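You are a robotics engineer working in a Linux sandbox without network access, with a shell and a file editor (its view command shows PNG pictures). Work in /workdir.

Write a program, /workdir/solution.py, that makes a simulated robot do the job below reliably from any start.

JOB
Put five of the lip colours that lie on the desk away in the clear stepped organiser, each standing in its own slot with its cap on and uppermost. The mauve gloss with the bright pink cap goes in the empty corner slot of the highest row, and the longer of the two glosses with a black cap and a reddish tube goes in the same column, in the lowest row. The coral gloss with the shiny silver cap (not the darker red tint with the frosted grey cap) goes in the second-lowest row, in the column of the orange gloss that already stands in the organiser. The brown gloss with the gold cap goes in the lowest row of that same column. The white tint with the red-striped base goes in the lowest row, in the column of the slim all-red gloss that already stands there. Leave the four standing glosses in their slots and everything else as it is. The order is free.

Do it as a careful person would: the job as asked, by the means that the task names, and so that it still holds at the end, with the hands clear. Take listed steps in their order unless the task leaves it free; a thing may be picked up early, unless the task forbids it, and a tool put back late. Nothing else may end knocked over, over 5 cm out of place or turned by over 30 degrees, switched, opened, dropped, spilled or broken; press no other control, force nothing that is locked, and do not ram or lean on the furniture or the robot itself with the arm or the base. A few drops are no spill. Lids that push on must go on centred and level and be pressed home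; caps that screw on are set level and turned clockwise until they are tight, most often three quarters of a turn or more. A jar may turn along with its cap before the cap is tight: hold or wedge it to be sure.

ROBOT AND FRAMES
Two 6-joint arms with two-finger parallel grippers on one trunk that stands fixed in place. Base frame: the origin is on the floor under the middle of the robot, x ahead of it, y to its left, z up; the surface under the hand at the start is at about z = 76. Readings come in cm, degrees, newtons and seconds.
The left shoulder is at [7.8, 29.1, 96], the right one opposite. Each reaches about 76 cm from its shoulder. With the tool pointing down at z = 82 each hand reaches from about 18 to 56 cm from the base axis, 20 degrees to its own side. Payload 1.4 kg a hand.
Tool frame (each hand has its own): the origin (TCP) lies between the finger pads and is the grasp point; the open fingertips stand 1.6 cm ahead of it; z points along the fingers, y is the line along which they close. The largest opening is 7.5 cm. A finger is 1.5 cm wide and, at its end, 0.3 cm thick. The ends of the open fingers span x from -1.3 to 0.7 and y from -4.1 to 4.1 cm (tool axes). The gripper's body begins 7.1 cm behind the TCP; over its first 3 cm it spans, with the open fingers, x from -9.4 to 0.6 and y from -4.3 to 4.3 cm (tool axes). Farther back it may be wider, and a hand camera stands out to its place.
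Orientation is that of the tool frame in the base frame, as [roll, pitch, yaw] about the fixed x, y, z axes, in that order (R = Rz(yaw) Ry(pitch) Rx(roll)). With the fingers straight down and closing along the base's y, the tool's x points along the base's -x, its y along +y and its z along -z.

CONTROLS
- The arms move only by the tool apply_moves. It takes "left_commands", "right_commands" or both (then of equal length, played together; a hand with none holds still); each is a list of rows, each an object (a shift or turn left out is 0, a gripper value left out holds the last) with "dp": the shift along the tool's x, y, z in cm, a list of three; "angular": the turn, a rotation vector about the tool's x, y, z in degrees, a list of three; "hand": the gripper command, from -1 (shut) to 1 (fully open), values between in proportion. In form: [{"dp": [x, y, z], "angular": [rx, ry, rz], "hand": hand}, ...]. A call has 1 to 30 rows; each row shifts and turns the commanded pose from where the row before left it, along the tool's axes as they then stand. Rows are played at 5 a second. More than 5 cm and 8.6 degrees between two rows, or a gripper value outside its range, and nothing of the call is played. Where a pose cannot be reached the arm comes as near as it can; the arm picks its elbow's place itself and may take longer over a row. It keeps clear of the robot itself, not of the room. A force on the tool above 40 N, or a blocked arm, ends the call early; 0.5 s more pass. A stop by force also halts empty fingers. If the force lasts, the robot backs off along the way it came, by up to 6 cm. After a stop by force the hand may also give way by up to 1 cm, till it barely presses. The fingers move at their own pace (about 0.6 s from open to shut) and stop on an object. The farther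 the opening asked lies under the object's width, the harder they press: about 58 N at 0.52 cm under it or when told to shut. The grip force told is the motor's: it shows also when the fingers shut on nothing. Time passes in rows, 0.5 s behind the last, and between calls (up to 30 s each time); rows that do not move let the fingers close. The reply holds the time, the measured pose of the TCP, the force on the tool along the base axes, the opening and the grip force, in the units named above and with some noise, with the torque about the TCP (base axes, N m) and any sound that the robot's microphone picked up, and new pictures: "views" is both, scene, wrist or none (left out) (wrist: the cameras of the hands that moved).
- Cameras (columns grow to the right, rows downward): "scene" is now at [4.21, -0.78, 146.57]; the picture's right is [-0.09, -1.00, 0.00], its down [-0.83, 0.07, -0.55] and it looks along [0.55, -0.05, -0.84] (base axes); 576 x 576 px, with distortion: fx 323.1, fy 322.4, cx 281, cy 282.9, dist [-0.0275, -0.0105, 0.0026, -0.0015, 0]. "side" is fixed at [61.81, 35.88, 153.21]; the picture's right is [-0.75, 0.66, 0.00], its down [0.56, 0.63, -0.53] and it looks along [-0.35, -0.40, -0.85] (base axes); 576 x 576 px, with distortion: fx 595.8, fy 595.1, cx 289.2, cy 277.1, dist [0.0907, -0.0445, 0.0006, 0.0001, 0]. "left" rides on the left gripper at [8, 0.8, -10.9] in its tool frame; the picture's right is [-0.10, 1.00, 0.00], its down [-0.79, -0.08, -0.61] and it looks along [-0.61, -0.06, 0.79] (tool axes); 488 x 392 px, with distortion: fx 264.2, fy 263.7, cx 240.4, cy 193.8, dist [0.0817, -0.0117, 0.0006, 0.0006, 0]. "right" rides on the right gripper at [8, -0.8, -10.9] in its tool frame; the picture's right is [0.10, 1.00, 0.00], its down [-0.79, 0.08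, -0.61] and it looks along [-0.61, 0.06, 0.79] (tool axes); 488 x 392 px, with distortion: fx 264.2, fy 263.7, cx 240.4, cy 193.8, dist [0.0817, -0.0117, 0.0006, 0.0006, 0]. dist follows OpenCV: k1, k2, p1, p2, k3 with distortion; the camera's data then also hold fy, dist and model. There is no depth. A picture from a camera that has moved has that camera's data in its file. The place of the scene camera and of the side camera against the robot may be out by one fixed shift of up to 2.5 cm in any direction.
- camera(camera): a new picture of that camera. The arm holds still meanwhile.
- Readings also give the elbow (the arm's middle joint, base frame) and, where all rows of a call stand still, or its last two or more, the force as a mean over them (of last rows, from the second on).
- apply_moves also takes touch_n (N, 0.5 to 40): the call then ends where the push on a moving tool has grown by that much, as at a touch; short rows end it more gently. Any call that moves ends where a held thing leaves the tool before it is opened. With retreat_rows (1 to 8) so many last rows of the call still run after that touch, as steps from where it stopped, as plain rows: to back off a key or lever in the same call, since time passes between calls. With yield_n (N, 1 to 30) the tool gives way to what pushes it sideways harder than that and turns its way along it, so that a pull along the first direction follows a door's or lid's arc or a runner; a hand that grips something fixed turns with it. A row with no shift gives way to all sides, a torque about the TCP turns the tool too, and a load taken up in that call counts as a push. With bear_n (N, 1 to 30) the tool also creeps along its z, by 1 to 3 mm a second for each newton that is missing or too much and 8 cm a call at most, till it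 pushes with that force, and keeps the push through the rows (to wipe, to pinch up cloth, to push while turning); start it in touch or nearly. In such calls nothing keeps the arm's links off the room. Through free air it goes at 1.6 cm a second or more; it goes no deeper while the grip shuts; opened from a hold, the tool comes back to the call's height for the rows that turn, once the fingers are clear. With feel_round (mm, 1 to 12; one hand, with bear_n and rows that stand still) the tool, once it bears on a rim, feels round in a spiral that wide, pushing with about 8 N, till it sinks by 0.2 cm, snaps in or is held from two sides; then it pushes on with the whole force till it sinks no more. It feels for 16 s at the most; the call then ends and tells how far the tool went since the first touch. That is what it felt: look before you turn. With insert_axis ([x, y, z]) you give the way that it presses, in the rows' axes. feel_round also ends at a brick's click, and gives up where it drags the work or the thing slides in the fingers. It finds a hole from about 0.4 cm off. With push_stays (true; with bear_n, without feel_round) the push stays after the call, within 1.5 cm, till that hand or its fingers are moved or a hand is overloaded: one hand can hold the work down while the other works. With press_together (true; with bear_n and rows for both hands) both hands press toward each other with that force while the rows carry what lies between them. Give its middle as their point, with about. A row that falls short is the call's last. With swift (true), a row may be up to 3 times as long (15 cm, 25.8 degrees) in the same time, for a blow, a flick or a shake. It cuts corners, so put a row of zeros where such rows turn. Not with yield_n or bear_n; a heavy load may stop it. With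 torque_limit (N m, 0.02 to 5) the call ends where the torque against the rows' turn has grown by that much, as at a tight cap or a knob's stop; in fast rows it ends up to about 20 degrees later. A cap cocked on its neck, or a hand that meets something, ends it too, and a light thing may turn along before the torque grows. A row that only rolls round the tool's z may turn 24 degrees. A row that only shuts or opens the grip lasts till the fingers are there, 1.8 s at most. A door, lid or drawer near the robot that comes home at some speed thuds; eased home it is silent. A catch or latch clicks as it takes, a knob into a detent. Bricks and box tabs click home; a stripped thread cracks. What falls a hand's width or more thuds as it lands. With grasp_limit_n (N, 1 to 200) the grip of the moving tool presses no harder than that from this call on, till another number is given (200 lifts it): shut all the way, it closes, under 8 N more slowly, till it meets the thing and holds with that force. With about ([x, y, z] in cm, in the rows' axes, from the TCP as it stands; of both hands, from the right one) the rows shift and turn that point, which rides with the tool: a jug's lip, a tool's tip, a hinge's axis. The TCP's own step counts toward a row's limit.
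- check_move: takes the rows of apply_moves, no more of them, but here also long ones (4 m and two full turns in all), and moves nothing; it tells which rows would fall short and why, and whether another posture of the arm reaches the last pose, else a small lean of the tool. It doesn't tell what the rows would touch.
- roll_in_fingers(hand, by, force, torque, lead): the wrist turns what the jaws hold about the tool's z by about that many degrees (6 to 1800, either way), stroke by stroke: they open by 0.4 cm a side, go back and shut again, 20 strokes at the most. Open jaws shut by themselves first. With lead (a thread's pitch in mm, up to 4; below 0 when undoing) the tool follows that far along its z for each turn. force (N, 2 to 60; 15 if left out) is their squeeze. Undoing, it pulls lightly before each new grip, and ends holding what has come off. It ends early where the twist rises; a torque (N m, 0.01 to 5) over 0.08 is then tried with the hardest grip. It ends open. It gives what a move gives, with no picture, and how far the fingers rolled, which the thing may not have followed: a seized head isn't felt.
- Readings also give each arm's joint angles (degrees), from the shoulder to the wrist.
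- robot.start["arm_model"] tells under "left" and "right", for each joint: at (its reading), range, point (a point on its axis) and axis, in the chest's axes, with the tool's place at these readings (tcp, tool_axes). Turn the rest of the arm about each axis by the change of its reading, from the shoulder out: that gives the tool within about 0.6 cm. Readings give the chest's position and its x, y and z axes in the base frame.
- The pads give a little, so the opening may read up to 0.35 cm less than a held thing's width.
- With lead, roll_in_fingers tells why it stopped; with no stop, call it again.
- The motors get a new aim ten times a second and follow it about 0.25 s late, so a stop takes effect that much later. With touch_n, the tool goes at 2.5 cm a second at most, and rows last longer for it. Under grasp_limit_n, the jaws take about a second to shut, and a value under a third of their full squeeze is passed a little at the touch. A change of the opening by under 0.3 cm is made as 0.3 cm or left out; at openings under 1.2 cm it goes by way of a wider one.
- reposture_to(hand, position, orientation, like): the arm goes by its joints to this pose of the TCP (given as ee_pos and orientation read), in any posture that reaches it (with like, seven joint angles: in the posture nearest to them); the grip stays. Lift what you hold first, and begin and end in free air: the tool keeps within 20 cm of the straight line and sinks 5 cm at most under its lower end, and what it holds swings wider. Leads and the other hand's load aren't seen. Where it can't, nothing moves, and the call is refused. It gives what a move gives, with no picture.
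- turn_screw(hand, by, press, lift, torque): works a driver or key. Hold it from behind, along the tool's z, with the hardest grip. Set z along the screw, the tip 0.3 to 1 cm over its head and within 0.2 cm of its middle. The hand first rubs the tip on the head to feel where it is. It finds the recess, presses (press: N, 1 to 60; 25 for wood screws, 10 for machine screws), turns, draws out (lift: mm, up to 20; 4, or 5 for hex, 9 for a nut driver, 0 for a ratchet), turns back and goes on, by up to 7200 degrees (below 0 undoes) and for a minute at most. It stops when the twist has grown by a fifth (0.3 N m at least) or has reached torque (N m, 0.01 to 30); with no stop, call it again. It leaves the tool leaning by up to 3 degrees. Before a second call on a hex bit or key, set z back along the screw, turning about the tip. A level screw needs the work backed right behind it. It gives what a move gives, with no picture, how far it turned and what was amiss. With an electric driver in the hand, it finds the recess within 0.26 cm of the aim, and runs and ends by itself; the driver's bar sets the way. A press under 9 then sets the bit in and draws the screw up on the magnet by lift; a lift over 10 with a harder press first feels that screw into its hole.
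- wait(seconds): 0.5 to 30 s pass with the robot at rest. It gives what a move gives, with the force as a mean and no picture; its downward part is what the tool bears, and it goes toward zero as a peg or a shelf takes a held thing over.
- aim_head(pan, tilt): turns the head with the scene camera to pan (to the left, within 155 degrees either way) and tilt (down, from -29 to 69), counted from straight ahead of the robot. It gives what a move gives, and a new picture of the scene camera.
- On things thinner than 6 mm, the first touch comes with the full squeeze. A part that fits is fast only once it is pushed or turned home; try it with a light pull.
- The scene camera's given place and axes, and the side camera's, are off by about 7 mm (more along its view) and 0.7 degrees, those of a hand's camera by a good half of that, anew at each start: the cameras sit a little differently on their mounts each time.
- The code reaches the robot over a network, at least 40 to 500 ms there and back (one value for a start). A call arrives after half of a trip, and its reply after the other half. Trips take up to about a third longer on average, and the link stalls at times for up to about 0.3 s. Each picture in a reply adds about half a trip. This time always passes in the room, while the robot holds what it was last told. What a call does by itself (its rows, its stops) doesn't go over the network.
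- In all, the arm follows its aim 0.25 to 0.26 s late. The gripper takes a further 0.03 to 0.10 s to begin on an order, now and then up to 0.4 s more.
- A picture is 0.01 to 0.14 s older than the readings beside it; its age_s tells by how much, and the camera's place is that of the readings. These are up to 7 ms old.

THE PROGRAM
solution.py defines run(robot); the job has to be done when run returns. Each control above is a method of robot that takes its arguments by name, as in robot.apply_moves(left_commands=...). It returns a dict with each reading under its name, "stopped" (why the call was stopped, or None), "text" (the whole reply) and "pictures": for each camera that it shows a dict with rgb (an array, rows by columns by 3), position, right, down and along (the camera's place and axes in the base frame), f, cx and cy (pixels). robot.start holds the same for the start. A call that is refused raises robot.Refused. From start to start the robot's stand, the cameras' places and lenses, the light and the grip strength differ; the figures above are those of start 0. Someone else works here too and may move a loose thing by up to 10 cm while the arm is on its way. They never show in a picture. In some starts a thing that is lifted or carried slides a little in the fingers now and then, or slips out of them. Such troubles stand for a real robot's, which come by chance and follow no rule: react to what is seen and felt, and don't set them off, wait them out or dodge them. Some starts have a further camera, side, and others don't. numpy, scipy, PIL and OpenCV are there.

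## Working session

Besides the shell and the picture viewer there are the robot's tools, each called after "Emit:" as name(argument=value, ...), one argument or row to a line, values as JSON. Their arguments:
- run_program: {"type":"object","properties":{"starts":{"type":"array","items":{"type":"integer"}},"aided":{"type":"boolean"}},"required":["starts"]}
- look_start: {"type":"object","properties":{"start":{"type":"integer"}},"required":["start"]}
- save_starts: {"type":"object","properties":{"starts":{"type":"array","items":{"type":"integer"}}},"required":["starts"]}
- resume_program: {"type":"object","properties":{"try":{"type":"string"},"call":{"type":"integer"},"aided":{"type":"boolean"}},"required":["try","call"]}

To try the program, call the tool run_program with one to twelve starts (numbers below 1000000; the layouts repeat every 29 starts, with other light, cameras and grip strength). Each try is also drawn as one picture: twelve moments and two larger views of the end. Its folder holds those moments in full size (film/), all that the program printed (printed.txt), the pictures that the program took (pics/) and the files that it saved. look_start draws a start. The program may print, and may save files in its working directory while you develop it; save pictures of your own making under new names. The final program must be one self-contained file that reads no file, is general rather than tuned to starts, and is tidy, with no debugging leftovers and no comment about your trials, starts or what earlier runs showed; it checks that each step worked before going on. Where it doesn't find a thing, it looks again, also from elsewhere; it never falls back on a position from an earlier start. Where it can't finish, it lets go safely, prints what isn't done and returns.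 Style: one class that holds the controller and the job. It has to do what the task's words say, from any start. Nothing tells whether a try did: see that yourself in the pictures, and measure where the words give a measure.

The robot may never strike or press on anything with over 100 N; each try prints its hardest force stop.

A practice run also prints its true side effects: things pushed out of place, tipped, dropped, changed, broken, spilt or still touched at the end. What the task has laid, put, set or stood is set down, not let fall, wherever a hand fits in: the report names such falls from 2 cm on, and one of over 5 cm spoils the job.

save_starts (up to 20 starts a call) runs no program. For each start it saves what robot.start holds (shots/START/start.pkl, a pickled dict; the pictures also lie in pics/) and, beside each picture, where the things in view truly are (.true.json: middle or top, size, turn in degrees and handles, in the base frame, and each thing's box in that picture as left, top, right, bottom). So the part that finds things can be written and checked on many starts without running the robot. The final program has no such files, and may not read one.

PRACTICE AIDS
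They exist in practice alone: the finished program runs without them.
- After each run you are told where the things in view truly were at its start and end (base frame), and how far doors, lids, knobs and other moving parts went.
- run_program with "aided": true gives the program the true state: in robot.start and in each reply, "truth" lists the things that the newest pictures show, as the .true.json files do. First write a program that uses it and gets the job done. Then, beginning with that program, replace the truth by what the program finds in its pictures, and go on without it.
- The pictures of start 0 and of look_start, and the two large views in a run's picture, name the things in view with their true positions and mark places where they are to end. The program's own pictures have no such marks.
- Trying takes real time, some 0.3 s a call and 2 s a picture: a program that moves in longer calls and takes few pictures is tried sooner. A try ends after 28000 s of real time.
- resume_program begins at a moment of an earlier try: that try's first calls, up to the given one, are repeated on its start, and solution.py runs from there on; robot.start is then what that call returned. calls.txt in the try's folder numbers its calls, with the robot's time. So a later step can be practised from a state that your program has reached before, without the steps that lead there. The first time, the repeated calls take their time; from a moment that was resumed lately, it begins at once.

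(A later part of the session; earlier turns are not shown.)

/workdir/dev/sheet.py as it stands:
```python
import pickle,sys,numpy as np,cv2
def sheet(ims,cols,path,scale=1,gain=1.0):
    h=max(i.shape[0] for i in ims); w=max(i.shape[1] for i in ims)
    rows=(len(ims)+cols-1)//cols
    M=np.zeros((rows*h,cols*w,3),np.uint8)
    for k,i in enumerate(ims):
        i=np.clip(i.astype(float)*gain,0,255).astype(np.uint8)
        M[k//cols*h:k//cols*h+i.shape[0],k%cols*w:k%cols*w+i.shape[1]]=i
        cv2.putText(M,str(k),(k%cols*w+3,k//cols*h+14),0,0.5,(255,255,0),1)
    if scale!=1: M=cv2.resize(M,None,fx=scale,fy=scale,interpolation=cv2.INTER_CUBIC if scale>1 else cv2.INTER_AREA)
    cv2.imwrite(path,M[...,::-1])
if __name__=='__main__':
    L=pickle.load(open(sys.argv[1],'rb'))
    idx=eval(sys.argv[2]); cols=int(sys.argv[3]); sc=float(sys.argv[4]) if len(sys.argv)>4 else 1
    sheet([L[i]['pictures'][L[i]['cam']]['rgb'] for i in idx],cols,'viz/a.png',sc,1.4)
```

Emit:
run_program(
  starts=[0,1,2,3],
  aided=true,
)

```text
start 0: the program ran to its end; ended at 92 s after 80 calls; force stops 0; side effects: none; picture: runs/004_start0/film.png
truly, at the start (base frame, cm): pink-cap lip gloss middle [32.6, 16.0, 76.7], turned -90.0 degrees; back row first slot top [63.6, 7.5, 78.7], turned -91.0 degrees; silver-cap lip gloss middle [31.2, -8.0, 76.8], turned -90.0 degrees; second row sixth slot top [58.3, -4.9, 77.1], turned -91.0 degrees; long red black-cap lip gloss middle [31.4, 8.0, 76.8], turned -90.0 degrees; front row first slot top [56.1, 7.7, 76.3], turned -91.0 degrees; red-striped lip tint middle [31.8, 0.0, 76.9], turned -90.0 degrees; front row fourth slot top [55.9, 0.2, 76.3], turned -91.0 degrees; gold-cap lip gloss middle [32.6, -16.0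, 76.8], turned -90.0 degrees; front row sixth slot top [55.8, -4.8, 76.3], turned -91.0 degrees; gold-cap lip gloss cap middle [34.8, -16.0, 76.8], turned -90.0 degrees; silver-cap lip gloss cap middle [33.9, -8.0, 76.8], turned -90.0 degrees; pink-cap lip gloss cap middle [35.5, 16.0, 76.7], turned -90.0 degrees; long red black-cap lip gloss cap middle [33.9, 8.0, 76.8], turned -90.0 degrees; red-striped lip tint cap middle [34.7, 0.0, 76.9], turned -90.0 degrees; purple lip cream middle [48.1, -7.3, 76.8], turned -13.0 degrees
truly, at the end (base frame, cm): pink-cap lip gloss middle [32.6, 16.0, 76.7], turned -90.0 degrees; back row first slot top [63.6, 7.5, 78.7], turned -91.0 degrees; silver-cap lip gloss middle [31.2, -8.0, 76.8], turned -90.0 degrees; second row sixth slot top [58.3, -4.9, 77.1], turned -91.0 degrees; long red black-cap lip gloss middle [31.4, 8.0, 76.8], turned -90.0 degrees; front row first slot top [56.1, 7.7, 76.3], turned -91.0 degrees; red-striped lip tint middle [31.8, 0.0, 76.9], turned -90.0 degrees; front row fourth slot top [55.9, 0.2, 76.3], turned -91.0 degrees; gold-cap lip gloss middle [32.6, -16.0, 76.8], turned -90.0 degrees; front row sixth slot top [55.8, -4.8, 76.3], turned -91.0 degrees; pink-cap lip gloss cap middle [35.5, 16.0, 76.7], turned -90.0 degrees; long red black-cap lip gloss cap middle [33.9, 8.0, 76.8], turned -90.0 degrees; black lipstick middle [46.8, 8.5, 77.0], turned -166.0 degrees; black lipstick cap middle [47.5, 5.4, 77.0], turned -166.0 degrees; flower-cap lip gloss cap middle [50.0, 7.3, 76.7], turned 15.0 degrees; frosted-cap lip tint cap middle [55.3, 14.2, 76.9], turned 86.0 degrees
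truly, parts that move: teal hair claw jaw turns from 0 (shut) to 50 (open) degrees: -0 at the start, -0 to -0 on the way, -0 at the end; maroon hair claw jaw turns from 0 (shut) to 50 (open) degrees: -0 at the start, -0 to -0 on the way, -0 at the end
 [20.1, 40.4, 0.0, 57.1, 55.2, 68.4, -34.7] open 7.49
right t 57.8 cmd [50.   -5.32 98.47] err [ 0.01  0.02 -0.57] rot [-0.2  0.6  0.6] F [-2.5, -1.7, -3.9] q [28.7, 37.0, 0.0, 57.7, 56.7, 86.5, -6.0] open 7.49
right t 60.6 cmd [49.84  4.01 91.81] err [0.07 0.14 0.47] rot [ 0.6 -0.4  0.4] F [-8.8, -10.8, -2.7] q [43.1, 59.2, 0.0, 31.4, 67.9, 119.2, 52.2] open 7.49
right t 63.0 cmd [52.8 -4.8 90.3] err [-0.07  0.14 -0.67] rot [-0.5  0.9 -0. ] F [6.1, 3.2, -0.3] q [30.7, 27.8, 0.0, 104.3, -5.6, 98.7, 6.2] open 7.49
right t 64.9 cmd [54.8 -4.8 86.3] err [-0.22 -0.08  0.18] rot [-0.4  0.3 -0. ] F [-3.4, -2.0, 0.7] q [29.3, 33.9, 0.0, 103.3, -11.5, 97.6, 5.1] open 1.73
right t 66.4 cmd [49.8 -4.8 92.3] err [-0.15 -0.1  -0.83] rot [-0.7  0.5  0.1] F [2.7, 1.4, -1.3] q [31.7, 27.9, 0.0, 90.6, 22.8, 97.6, 8.7] open 7.49
right t 68.8 cmd [ 34.6 -16.   85.8] err [ 0.05  0.19 -0.29] rot [-0.6 -0.2  0.4] F [5.5, 3.4, 0.4] q [24.5, 20.7, 0.0, 108.6, 46.2, 92.6, 23.9] open 7.49
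right t 70.2 cmd [ 34.6 -16.   80.8] err [0.16 0.16 0.42] rot [ 0.  -0.8  0.1] F [-2.3, -1.2, 1.9] q [23.7, 27.2, 0.0, 110.5, 39.8, 91.1, 23.5] open 7.49
right t 71.9 cmd [33.2 -8.  85.8] err [-0.17 -0.13 -0.43] rot [-0.3  0.8  0.4] F [2.9, 0.0, -2.1] q [36.0, 26.4, 0.0, 100.6, 49.7, 92.7, 35.6] open 7.49
right t 73.3 cmd [33.2 -8.  80.8] err [0.1  0.08 0.46] rot [-0.3 -0.4  0.2] F [-0.6, -0.4, 3.0] q [35.6, 32.4, 0.0, 101.9, 43.8, 91.7, 35.4] open 7.49
right t 75.0 cmd [33.8  0.  85.9] err [-0.02 -0.09  0.22] rot [0.4 0.  0.3] F [-4.6, -4.7, -1.0] q [44.1, 37.2, 0.0, 81.7, 57.2, 93.2, 43.7] open 7.49
right t 76.4 cmd [33.8  0.  80.9] err [0.18 0.24 0.61] rot [ 0.2 -0.8  0.2] F [1.4, 3.5, 1.4] q [43.8, 43.2, 0.0, 82.8, 51.9, 91.8, 43.5] open 7.49
right t 79.2 cmd [ 30. -20.  95.] err [ 0.15  0.1  -0.07] rot [-0.3 -0.2 -0.1] F [2.5, 2.3, -0.1] q [19.7, 7.0, 0.0, 104.1, 68.8, 90.4, 19.8] open 7.49
right t 81.5 cmd [ 22. -40.  98.] err [ 0.08  0.09 -0.08] rot [0.  0.6 0.2] F [-3.1, 2.1, -3.7] q [-29.2, -8.2, 0.0, 112.5, 76.3, 90.3, -9.4] open 7.49
left t 84.6 cmd [40. 12. 95.] err [-0.25  0.14 -0.18] rot [-0.1  0.6 -0.2] F [-5.3, 4.3, -1.8] q [31.2, 9.3, 0.0, 103.4, 41.5, 104.5, 27.6] open 1.86
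right t 89.5 cmd [ 33.62  -8.93 103.43] err [-0.33 -0.15 -0.23] rot [-0.4  0.6 -0.3] F [-4.6, 1.3, -2.3] q [14.5, -4.5, 0.0, 113.6, 41.9, 25.3, -57.8] open 7.49
left t 91.9 cmd [40. 12. 95.] err [-0.14  0.08 -0.15] rot [-0.2  0.4  0. ] F [-1.5, 1.7, -0.4] q [31.3, 9.4, 0.0, 103.3, 41.4, 104.7, 27.9] open 0.0

start 1: the program ran to its end; ended at 98 s after 74 calls; force stops 0; side effects: none; picture: runs/004_start1/film.png
truly, at the start (base frame, cm): pink-cap lip gloss middle [37.6, 11.0, 76.7], turned -90.0 degrees; back row first slot top [68.6, 2.5, 78.7], turned -91.0 degrees; silver-cap lip gloss middle [36.2, -13.0, 76.8], turned -90.0 degrees; second row sixth slot top [63.3, -9.9, 77.1], turned -91.0 degrees; long red black-cap lip gloss middle [36.4, 3.0, 76.8], turned -90.0 degrees; front row first slot top [61.1, 2.7, 76.3], turned -91.0 degrees; red-striped lip tint middle [36.8, -5.0, 76.9], turned -90.0 degrees; front row fourth slot top [60.9, -4.8, 76.3], turned -91.0 degrees; gold-cap lip gloss middle [37.6, -21.0, 76.8], turned -90.0 degrees; front row sixth slot top [60.8, -9.8, 76.3], turned -91.0 degrees; pink-cap lip gloss cap middle [40.5, 11.0, 76.7], turned -90.0 degrees; long red black-cap lip gloss cap middle [38.9, 3.0, 76.8], turned -90.0 degrees; silver-cap lip gloss cap middle [38.9, -13.0, 76.8], turned -90.0 degrees; gold-cap lip gloss cap middle [39.8, -21.0, 76.8], turned -90.0 degrees; red-striped lip tint cap middle [39.7, -5.0, 76.9], turned -90.0 degrees; black lipstick middle [51.8, 3.5, 77.0], turned -166.0 degrees
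truly, at the end (base frame, cm): pink-cap lip gloss middle [37.6, 11.0, 76.7], turned -90.0 degrees; back row first slot top [68.6, 2.5, 78.7], turned -91.0 degrees; silver-cap lip gloss middle [36.2, -13.0, 76.8], turned -90.0 degrees; second row sixth slot top [63.3, -9.9, 77.1], turned -91.0 degrees; long red black-cap lip gloss middle [36.4, 3.0, 76.8], turned -90.0 degrees; front row first slot top [61.1, 2.7, 76.3], turned -91.0 degrees; red-striped lip tint middle [36.8, -5.0, 76.9], turned -90.0 degrees; front row fourth slot top [60.9, -4.8, 76.3], turned -91.0 degrees; gold-cap lip gloss middle [37.6, -21.0, 76.8], turned -90.0 degrees; front row sixth slot top [60.8, -9.8, 76.3], turned -91.0 degrees; pink-cap lip gloss cap middle [40.5, 11.0, 76.7], turned -90.0 degrees; long red black-cap lip gloss cap middle [38.9, 3.0, 76.8], turned -90.0 degrees; black lipstick middle [51.8, 3.5, 77.0], turned -166.0 degrees; red-striped lip tint cap middle [39.7, -5.0, 76.9], turned -90.0 degrees; flower-cap lip gloss cap middle [55.0, 2.3, 76.7], turned 15.0 degrees; black lipstick cap middle [52.5, 0.4, 77.0], turned -166.0 degrees
truly, parts that move: maroon hair claw jaw turns from 0 (shut) to 50 (open) degrees: -0 at the start, -0 to -0 on the way, -0 at the end
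.4, 0.0, 27.2, 72.8, 64.4, -42.9] open 7.49
right t 59.8 cmd [ 55.   -10.32  98.47] err [ 0.02  0.04 -0.62] rot [-0.1  0.5  0.2] F [-6.0, -2.1, -3.9] q [20.7, 45.9, 0.0, 42.4, 63.5, 83.0, -12.6] open 7.49
right t 62.8 cmd [54.84 -0.99 91.81] err [ 0.04 -0.03  0.44] rot [ 0.6 -0.5  0.4] F [-7.4, -6.2, -2.3] q [35.3, 60.1, 0.0, 30.2, 64.5, 116.1, 44.2] open 7.49
right t 65.5 cmd [57.8 -9.8 90.3] err [ 0.01 -0.05 -0.52] rot [-0.2  0.8 -0.2] F [5.8, 2.2, -1.0] q [21.6, 32.0, 0.0, 97.6, -3.8, 91.5, 1.2] open 7.49
right t 67.2 cmd [59.8 -9.8 86.3] err [-0.41 -0.15  0.13] rot [-0.   0.6 -0.1] F [-4.1, -2.1, 0.2] q [20.7, 38.1, 0.0, 96.1, -8.6, 90.6, 0.6] open 1.65
right t 69.1 cmd [54.8 -9.8 92.3] err [-0.16 -0.11 -0.92] rot [-0.2  0.7  0.3] F [-3.8, -2.5, -3.0] q [22.8, 32.5, 0.0, 83.8, 24.4, 91.5, 2.0] open 7.46
right t 71.8 cmd [ 39.6 -21.   85.8] err [ 0.17 -0.08 -0.35] rot [-0.2 -0.   0.6] F [5.9, 1.9, -0.4] q [13.8, 26.9, 0.0, 99.6, 48.7, 91.3, 13.1] open 7.46
right t 73.4 cmd [ 39.6 -21.   80.8] err [0.25 0.01 0.4 ] rot [-0.2 -0.7  0.3] F [1.1, 0.9, 1.6] q [13.6, 33.1, 0.0, 100.9, 43.4, 90.8, 13.3] open 7.46
right t 75.4 cmd [ 38.2 -13.   85.8] err [-0.37 -0.03 -0.72] rot [0.1 0.8 0.1] F [2.0, 1.6, -2.4] q [25.9, 29.7, 0.0, 96.3, 50.2, 91.7, 25.7] open 7.46
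right t 77.0 cmd [ 38.2 -13.   80.8] err [0.24 0.17 0.45] rot [ 0.1 -0.6  0. ] F [1.7, 2.1, 0.5] q [25.5, 35.7, 0.0, 96.4, 45.4, 91.1, 25.4] open 7.46
right t 79.1 cmd [38.8 -5.  85.9] err [-0.07 -0.08  0.3 ] rot [ 0.7 -0.2  0.6] F [-5.2, -4.2, -0.7] q [34.8, 38.2, 0.0, 79.9, 57.3, 92.3, 34.2] open 7.46
right t 80.8 cmd [38.8 -5.  80.9] err [0.18 0.2  0.58] rot [ 0.2 -1.1  0.3] F [-3.5, -1.9, 1.7] q [34.6, 44.4, 0.0, 80.7, 52.3, 91.5, 34.3] open 7.46
right t 83.7 cmd [ 30. -20.  95.] err [ 0.33 -0.05 -0.05] rot [-0.2 -0.4 -0.2] F [2.3, 2.7, 0.6] q [19.2, 7.1, 0.0, 104.0, 68.6, 90.3, 19.5] open 7.46
right t 86.1 cmd [ 22. -40.  98.] err [-0.12 -0.01 -0.17] rot [-0.3  0.2  0. ] F [-3.0, 1.2, -2.2] q [-29.6, -8.9, 0.0, 113.2, 75.7, 90.4, -9.7] open 7.46
left t 89.3 cmd [40. 12. 95.] err [-0.4   0.11  0.08] rot [ 0.   0.6 -0.4] F [-5.2, 4.4, -1.2] q [31.4, 9.0, 0.0, 103.2, 42.0, 104.7, 27.6] open 1.85
right t 94.4 cmd [ 33.62  -8.93 103.43] err [-0.34 -0.36 -0.08] rot [-0.4  0.7 -0.6] F [-3.3, -0.3, -1.4] q [14.1, -4.7, 0.0, 113.4, 42.6, 25.3, -58.0] open 7.46
left t 97.2 cmd [40. 12. 95.] err [-0.35  0.09  0.12] rot [ 0.   0.4 -0.1] F [-1.5, 2.0, -1.1] q [31.4, 9.0, 0.0, 103.1, 42.0, 104.8, 27.8] open 0.0

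start 2: the program ran to its end; ended at 85 s after 72 calls; force stops 0; side effects: none; picture: runs/004_start2/film.png
truly, at the start (base frame, cm): pink-cap lip gloss middle [37.6, 21.0, 76.7], turned -90.0 degrees; back row first slot top [68.6, 12.5, 78.7], turned -91.0 degrees; silver-cap lip gloss middle [36.2, -3.0, 76.8], turned -90.0 degrees; second row sixth slot top [63.3, 0.1, 77.1], turned -91.0 degrees; long red black-cap lip gloss middle [36.4, 13.0, 76.8], turned -90.0 degrees; front row first slot top [61.1, 12.7, 76.3], turned -91.0 degrees; red-striped lip tint middle [36.9, 5.0, 76.9], turned -90.0 degrees; front row fourth slot top [60.9, 5.2, 76.3], turned -91.0 degrees; gold-cap lip gloss middle [37.6, -11.0, 76.8], turned -90.0 degrees; front row sixth slot top [60.8, 0.2, 76.3], turned -91.0 degrees; silver-cap lip gloss cap middle [38.9, -3.0, 76.8], turned -90.0 degrees; gold-cap lip gloss cap middle [39.8, -11.0, 76.8], turned -90.0 degrees; red-striped lip tint cap middle [39.7, 5.0, 76.9], turned -90.0 degrees; long red black-cap lip gloss cap middle [38.9, 13.0, 76.8], turned -90.0 degrees; pink-cap lip gloss cap middle [40.5, 21.0, 76.7], turned -90.0 degrees; purple lip cream middle [53.1, -2.3, 76.8], turned -13.0 degrees
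truly, at the end (base frame, cm): pink-cap lip gloss middle [37.6, 21.0, 76.7], turned -90.0 degrees; back row first slot top [68.6, 12.5, 78.7], turned -91.0 degrees; silver-cap lip gloss middle [36.2, -3.0, 76.8], turned -90.0 degrees; second row sixth slot top [63.3, 0.1, 77.1], turned -91.0 degrees; long red black-cap lip gloss middle [36.4, 13.0, 76.8], turned -90.0 degrees; front row first slot top [61.1, 12.7, 76.3], turned -91.0 degrees; red-striped lip tint middle [36.9, 5.0, 76.9], turned -90.0 degrees; front row fourth slot top [60.9, 5.2, 76.3], turned -91.0 degrees; gold-cap lip gloss middle [37.6, -11.0, 76.8], turned -90.0 degrees; front row sixth slot top [60.8, 0.2, 76.3], turned -91.0 degrees; long red black-cap lip gloss cap middle [38.9, 13.0, 76.8], turned -90.0 degrees; red-striped lip tint cap middle [39.7, 5.0, 76.9], turned -90.0 degrees; pink-cap lip gloss cap middle [40.5, 21.0, 76.7], turned -90.0 degrees; black lipstick middle [51.8, 13.5, 77.0], turned -166.0 degrees; black lipstick cap middle [52.5, 10.4, 77.0], turned -166.0 degrees; silver-cap lip gloss cap middle [38.9, -3.0, 76.8], turned -90.0 degrees
truly, parts that move: teal hair claw jaw turns from 0 (shut) to 50 (open) degrees: -0 at the start, -0 to -0 on the way, -0 at the end
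0, 32.2, 46.9, 107.1, 22.2] open 7.5
right t 51.0 cmd [57.67  1.55 90.66] err [-0.11  0.11  0.06] rot [-0.   0.2 -0.4] F [-3.1, -1.8, 0.3] q [31.2, 63.0, 0.0, 29.5, 52.3, 88.0, -2.7] open 7.5
right t 52.9 cmd [59.92 -1.71 89.88] err [0.09 0.19 0.91] rot [ 0.  -0.8 -0.5] F [-3.1, -1.5, 0.6] q [23.8, 63.0, 0.0, 31.0, 50.7, 68.0, -28.9] open 7.5
skip org
skip org
skip org
right t 55.5 cmd [57.8  0.2 90.3] err [-0.1  -0.1  -0.96] rot [-0.6  0.9  0.5] F [-0.6, -1.1, -0.7] q [32.4, 41.6, 0.0, 82.2, 2.9, 99.7, 6.9] open 7.5
right t 56.9 cmd [59.8  0.2 86.3] err [-0.45  0.16  0.14] rot [-0.1  0.4  0.2] F [-3.9, -2.5, 1.6] q [31.7, 47.2, 0.0, 79.8, -1.0, 99.3, 6.7] open 1.68
right t 58.5 cmd [54.8  0.2 92.3] err [ 0.03 -0.26 -1.11] rot [-0.9  0.7  0.2] F [-5.9, -4.0, -3.5] q [33.3, 45.1, 0.0, 63.1, 33.6, 98.7, 9.9] open 7.5
right t 60.8 cmd [ 39.6 -11.   85.8] err [ 0.16  0.02 -0.4 ] rot [-0.4  0.1  0.6] F [6.8, 3.6, -0.8] q [27.6, 34.5, 0.0, 87.9, 53.4, 92.6, 26.9] open 7.5
right t 62.2 cmd [ 39.6 -11.   80.8] err [0.27 0.   0.5 ] rot [ 0.  -0.5  0.3] F [-5.1, -1.2, 1.6] q [26.9, 40.0, 0.0, 88.9, 48.9, 91.2, 26.6] open 7.5
right t 64.0 cmd [38.2 -3.  85.8] err [ 0.05 -0.05  0.49] rot [ 0.5 -0.3  0.2] F [-0.9, -1.1, 0.8] q [37.4, 40.0, 0.0, 76.5, 58.9, 92.8, 37.1] open 7.5
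right t 65.4 cmd [38.2 -3.  80.8] err [0.19 0.17 0.72] rot [-0.  -0.6 -0. ] F [-2.7, -0.8, 0.6] q [37.0, 46.3, 0.0, 77.2, 54.5, 91.6, 36.9] open 7.5
right t 67.1 cmd [38.9  5.  85.9] err [-0.2  -0.02  0.43] rot [0.6 0.3 0.4] F [-7.6, -9.4, -1.4] q [44.3, 57.1, 0.0, 45.9, 73.2, 92.8, 43.8] open 7.5
right t 68.5 cmd [38.9  5.  80.9] err [-0.17  0.22  0.71] rot [ 0.3 -0.6  0.2] F [-6.3, -4.7, 2.0] q [44.0, 61.7, 0.0, 48.2, 68.1, 91.6, 43.8] open 7.5
right t 71.7 cmd [ 30. -20.  95.] err [ 0.38  0.03 -0.03] rot [-0.4 -0.6 -0.2] F [4.5, 1.6, 2.4] q [19.5, 7.1, 0.0, 103.8, 68.6, 90.6, 19.8] open 7.5
right t 74.1 cmd [ 22. -40.  98.] err [-0.15  0.1   0.02] rot [-0.2 -0.   0.1] F [-2.7, 3.5, -2.0] q [-29.5, -9.3, 0.0, 113.1, 76.1, 90.2, -9.6] open 7.5
left t 77.2 cmd [40. 12. 95.] err [-0.5   0.21 -0.08] rot [ 0.   0.7 -0.3] F [-4.3, 3.7, -2.5] q [31.3, 8.8, 0.0, 103.8, 41.7, 104.6, 27.7] open 1.91
right t 82.1 cmd [ 33.62  -8.93 103.43] err [-0.19 -0.19 -0.2 ] rot [-0.4  0.7 -0.6] F [-1.9, -0.2, -0.1] q [14.4, -4.3, 0.0, 113.3, 42.0, 25.4, -57.7] open 7.5
left t 84.6 cmd [40. 12. 95.] err [-0.36  0.08  0.01] rot [-0.2  0.5 -0.2] F [-3.1, 2.1, -1.4] q [31.4, 9.0, 0.0, 103.4, 41.7, 104.7, 27.9] open 0.0

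start 3: the program ran to its end; ended at 88 s after 64 calls; force stops 0; side effects: none; picture: runs/004_start3/film.png
truly, at the start (base frame, cm): pink-cap lip gloss middle [42.6, 16.0, 76.7], turned -90.0 degrees; back row first slot top [73.6, 7.5, 78.7], turned -91.0 degrees; silver-cap lip gloss middle [41.2, -8.0, 76.8], turned -90.0 degrees; second row sixth slot top [68.3, -4.9, 77.1], turned -91.0 degrees; long red black-cap lip gloss middle [41.4, 8.0, 76.8], turned -90.0 degrees; front row first slot top [66.1, 7.7, 76.3], turned -91.0 degrees; red-striped lip tint middle [41.8, 0.0, 76.9], turned -90.0 degrees; front row fourth slot top [65.9, 0.2, 76.3], turned -91.0 degrees; gold-cap lip gloss middle [42.6, -16.0, 76.8], turned -90.0 degrees; front row sixth slot top [65.8, -4.8, 76.3], turned -91.0 degrees; silver-cap lip gloss cap middle [43.9, -8.0, 76.8], turned -90.0 degrees; long red black-cap lip gloss cap middle [43.9, 8.0, 76.8], turned -90.0 degrees; gold-cap lip gloss cap middle [44.8, -16.0, 76.8], turned -90.0 degrees; red-striped lip tint cap middle [44.7, 0.0, 76.9], turned -90.0 degrees; pink-cap lip gloss cap middle [45.5, 16.0, 76.7], turned -90.0 degrees; black lipstick middle [56.8, 8.5, 77.0], turned -166.0 degrees
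truly, at the end (base frame, cm): pink-cap lip gloss middle [42.6, 16.0, 76.7], turned -90.0 degrees; back row first slot top [73.6, 7.5, 78.7], turned -91.0 degrees; silver-cap lip gloss middle [41.2, -8.0, 76.8], turned -90.0 degrees; second row sixth slot top [68.3, -4.9, 77.1], turned -91.0 degrees; long red black-cap lip gloss middle [41.4, 8.0, 76.8], turned -90.0 degrees; front row first slot top [66.1, 7.7, 76.3], turned -91.0 degrees; red-striped lip tint middle [41.8, 0.0, 76.9], turned -90.0 degrees; front row fourth slot top [65.9, 0.2, 76.3], turned -91.0 degrees; gold-cap lip gloss middle [42.6, -16.0, 76.8], turned -90.0 degrees; front row sixth slot top [65.8, -4.8, 76.3], turned -91.0 degrees; long red black-cap lip gloss cap middle [43.9, 8.0, 76.8], turned -90.0 degrees; pink-cap lip gloss cap middle [45.5, 16.0, 76.7], turned -90.0 degrees; red-striped lip tint cap middle [44.7, 0.0, 76.9], turned -90.0 degrees; black lipstick middle [56.8, 8.5, 77.0], turned -166.0 degrees; black lipstick cap middle [57.5, 5.4, 77.0], turned -166.0 degrees; flower-cap lip gloss cap middle [60.0, 7.3, 76.7], turned 15.0 degrees
 62.6, 0.0, 33.8, 45.7, 103.2, 16.9] open 7.5
right t 49.3 cmd [59.98 -5.33 92.96] err [ 0.01  0.13 -0.63] rot [-0.4  0.2 -0.3] F [11.8, 5.5, 1.7] q [23.6, 59.2, 0.0, 32.9, 53.4, 83.8, -9.2] open 7.5
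right t 51.6 cmd [ 61.46 -12.71  93.88] err [-0.11  0.16 -0.15] rot [-0.3  0.1 -0.5] F [10.8, 1.9, 2.8] q [12.1, 59.3, 0.0, 30.2, 60.8, 61.7, -39.8] open 7.5
skip org
skip org
skip org
right t 54.5 cmd [62.8 -4.8 90.3] err [-0.37 -0.19  0.3 ] rot [-0.   0.2  0.5] F [-7.8, -4.1, -0.8] q [24.7, 44.1, 0.0, 75.5, 5.6, 93.4, 2.5] open 7.5
right t 56.7 cmd [64.8 -4.8 86.3] err [-0.5   0.1   0.33] rot [-0.1  0.4  0.1] F [-5.6, -2.6, 0.4] q [24.2, 51.7, 0.0, 71.0, 2.8, 93.3, 2.3] open 1.72
right t 58.6 cmd [59.8 -4.8 92.3] err [-0.24 -0.15 -1.09] rot [-0.5  0.6  0.2] F [1.0, -0.2, -1.4] q [25.8, 49.7, 0.0, 55.1, 36.0, 93.8, 4.1] open 7.48
right t 61.3 cmd [ 44.6 -16.   85.8] err [ 0.05  0.02 -0.32] rot [-0.5 -0.1  0.4] F [7.8, 3.1, 0.4] q [18.8, 39.9, 0.0, 78.7, 56.8, 92.0, 18.4] open 7.48
right t 63.0 cmd [ 44.6 -16.   80.8] err [-0.06 -0.15  0.56] rot [-0.3 -0.7  0.1] F [-3.0, 0.4, 0.7] q [18.3, 44.8, 0.0, 80.2, 52.5, 91.1, 18.2] open 7.48
right t 65.2 cmd [43.2 -8.  85.8] err [ 0.08 -0.09 -0.32] rot [0.3 0.5 0.1] F [3.9, 2.4, -0.3] q [28.4, 44.8, 0.0, 70.3, 60.8, 91.9, 28.2] open 7.48
right t 66.8 cmd [43.2 -8.  80.8] err [0.32 0.18 0.61] rot [ 0.  -0.9  0.1] F [0.6, 0.5, 1.2] q [28.4, 49.9, 0.0, 70.8, 56.7, 91.4, 28.3] open 7.48
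right t 69.0 cmd [43.8  0.  85.9] err [0.16 0.06 0.63] rot [ 0.8 -0.4  0.2] F [7.6, 4.5, 1.1] q [36.2, 59.4, 0.0, 41.1, 74.7, 92.6, 36.0] open 7.48
right t 70.7 cmd [43.8  0.  80.9] err [0.2  0.21 0.85] rot [ 0.2 -1.1 -0.1] F [3.9, 4.6, 1.6] q [36.0, 64.2, 0.0, 42.9, 70.2, 91.7, 36.1] open 7.48
right t 74.0 cmd [ 30. -20.  95.] err [ 0.33 -0.07 -0.18] rot [-0.5 -0.9 -0.3] F [4.0, 2.5, 0.5] q [19.5, 6.7, 0.0, 104.5, 68.1, 90.8, 19.7] open 7.48
right t 76.5 cmd [ 22. -40.  98.] err [-0.32 -0.1  -0.16] rot [-0.3 -0.1 -0.3] F [-0.6, 0.4, -1.7] q [-30.3, -9.4, 0.0, 113.6, 75.7, 90.1, -10.1] open 7.48
left t 79.7 cmd [40. 12. 95.] err [-0.31  0.15  0.18] rot [0.1 0.1 0. ] F [-2.6, 3.1, -0.7] q [31.4, 8.8, 0.0, 103.3, 41.9, 105.2, 27.9] open 1.88
right t 84.7 cmd [ 33.62  -8.93 103.43] err [-0.32 -0.28 -0.21] rot [-0.6  0.5 -0.5] F [-3.7, -0.1, -0.2] q [14.3, -4.6, 0.0, 113.5, 42.4, 25.5, -58.1] open 7.48
left t 87.7 cmd [40. 12. 95.] err [-0.23  0.09  0.23] rot [0. 0. 0.] F [-3.1, 2.0, -1.7] q [31.5, 8.9, 0.0, 103.0, 41.9, 105.1, 27.9] open 0.0
```

```bash
cd /workdir; python3 - <<'E'
import pickle,cv2,numpy as np,sys
sys.path.insert(0,'dev')
from sheet import sheet
L=pickle.load(open('runs/004_start0/log.pkl','rb'))
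print([(i,l['cam'][0],l['tag'][:9]) for i,l in enumerate(L)])
def im(i): return L[i]['pictures'][L[i]['cam']]['rgb']
def z(a): return a[::-1,::-1].copy()
sheet([z(im(i)) for i in (3,5,9,10,13,17,27,28)]+[im(len(L)-2)[130:522,44:532]],3,'viz/a.png',1,1.4)
sheet([cv2.resize(z(im(len(L)-3)),None,fx=2,fy=2)],1,'viz/b.png',1,1.8)
E
```

```text
[(0, 's', 'survey'), (1, 'l', 'park'), (2, 'l', 'org'), (3, 'l', 'org'), (4, 'l', 'org'), (5, 'l', 'org'), (6, 'l', 'org'), (7, 'l', 'org'), (8, 'l', 'org'), (9, 'l', 'hover'), (10, 'l', 'hover'), (11, 'l', 'hover'), (12, 'l', 'tube pink'), (13, 'l', 'tube pink'), (14, 'l', 'tube long'), (15, 'l', 'tube long'), (16, 'l', 'tube red-'), (17, 'l', 'tube red-'), (18, 'r', 'park'), (19, 'r', 'org'), (20, 'r', 'org'), (21, 'r', 'org'), (22, 'r', 'org'), (23, 'r', 'org'), (24, 'r', 'org'), (25, 'r', 'org'), (26, 'r', 'hover'), (27, 'r', 'hover'), (28, 'r', 'hover'), (29, 'r', 'tube gold'), (30, 'r', 'tube gold'), (31, 'r', 'tube silv'), (32, 'r', 'tube silv'), (33, 'r', 'tube red-'), (34, 'r', 'tube red-'), (35, 'r', 'hand'), (36, 's', 'hand'), (37, 'l', 'shut')]
```

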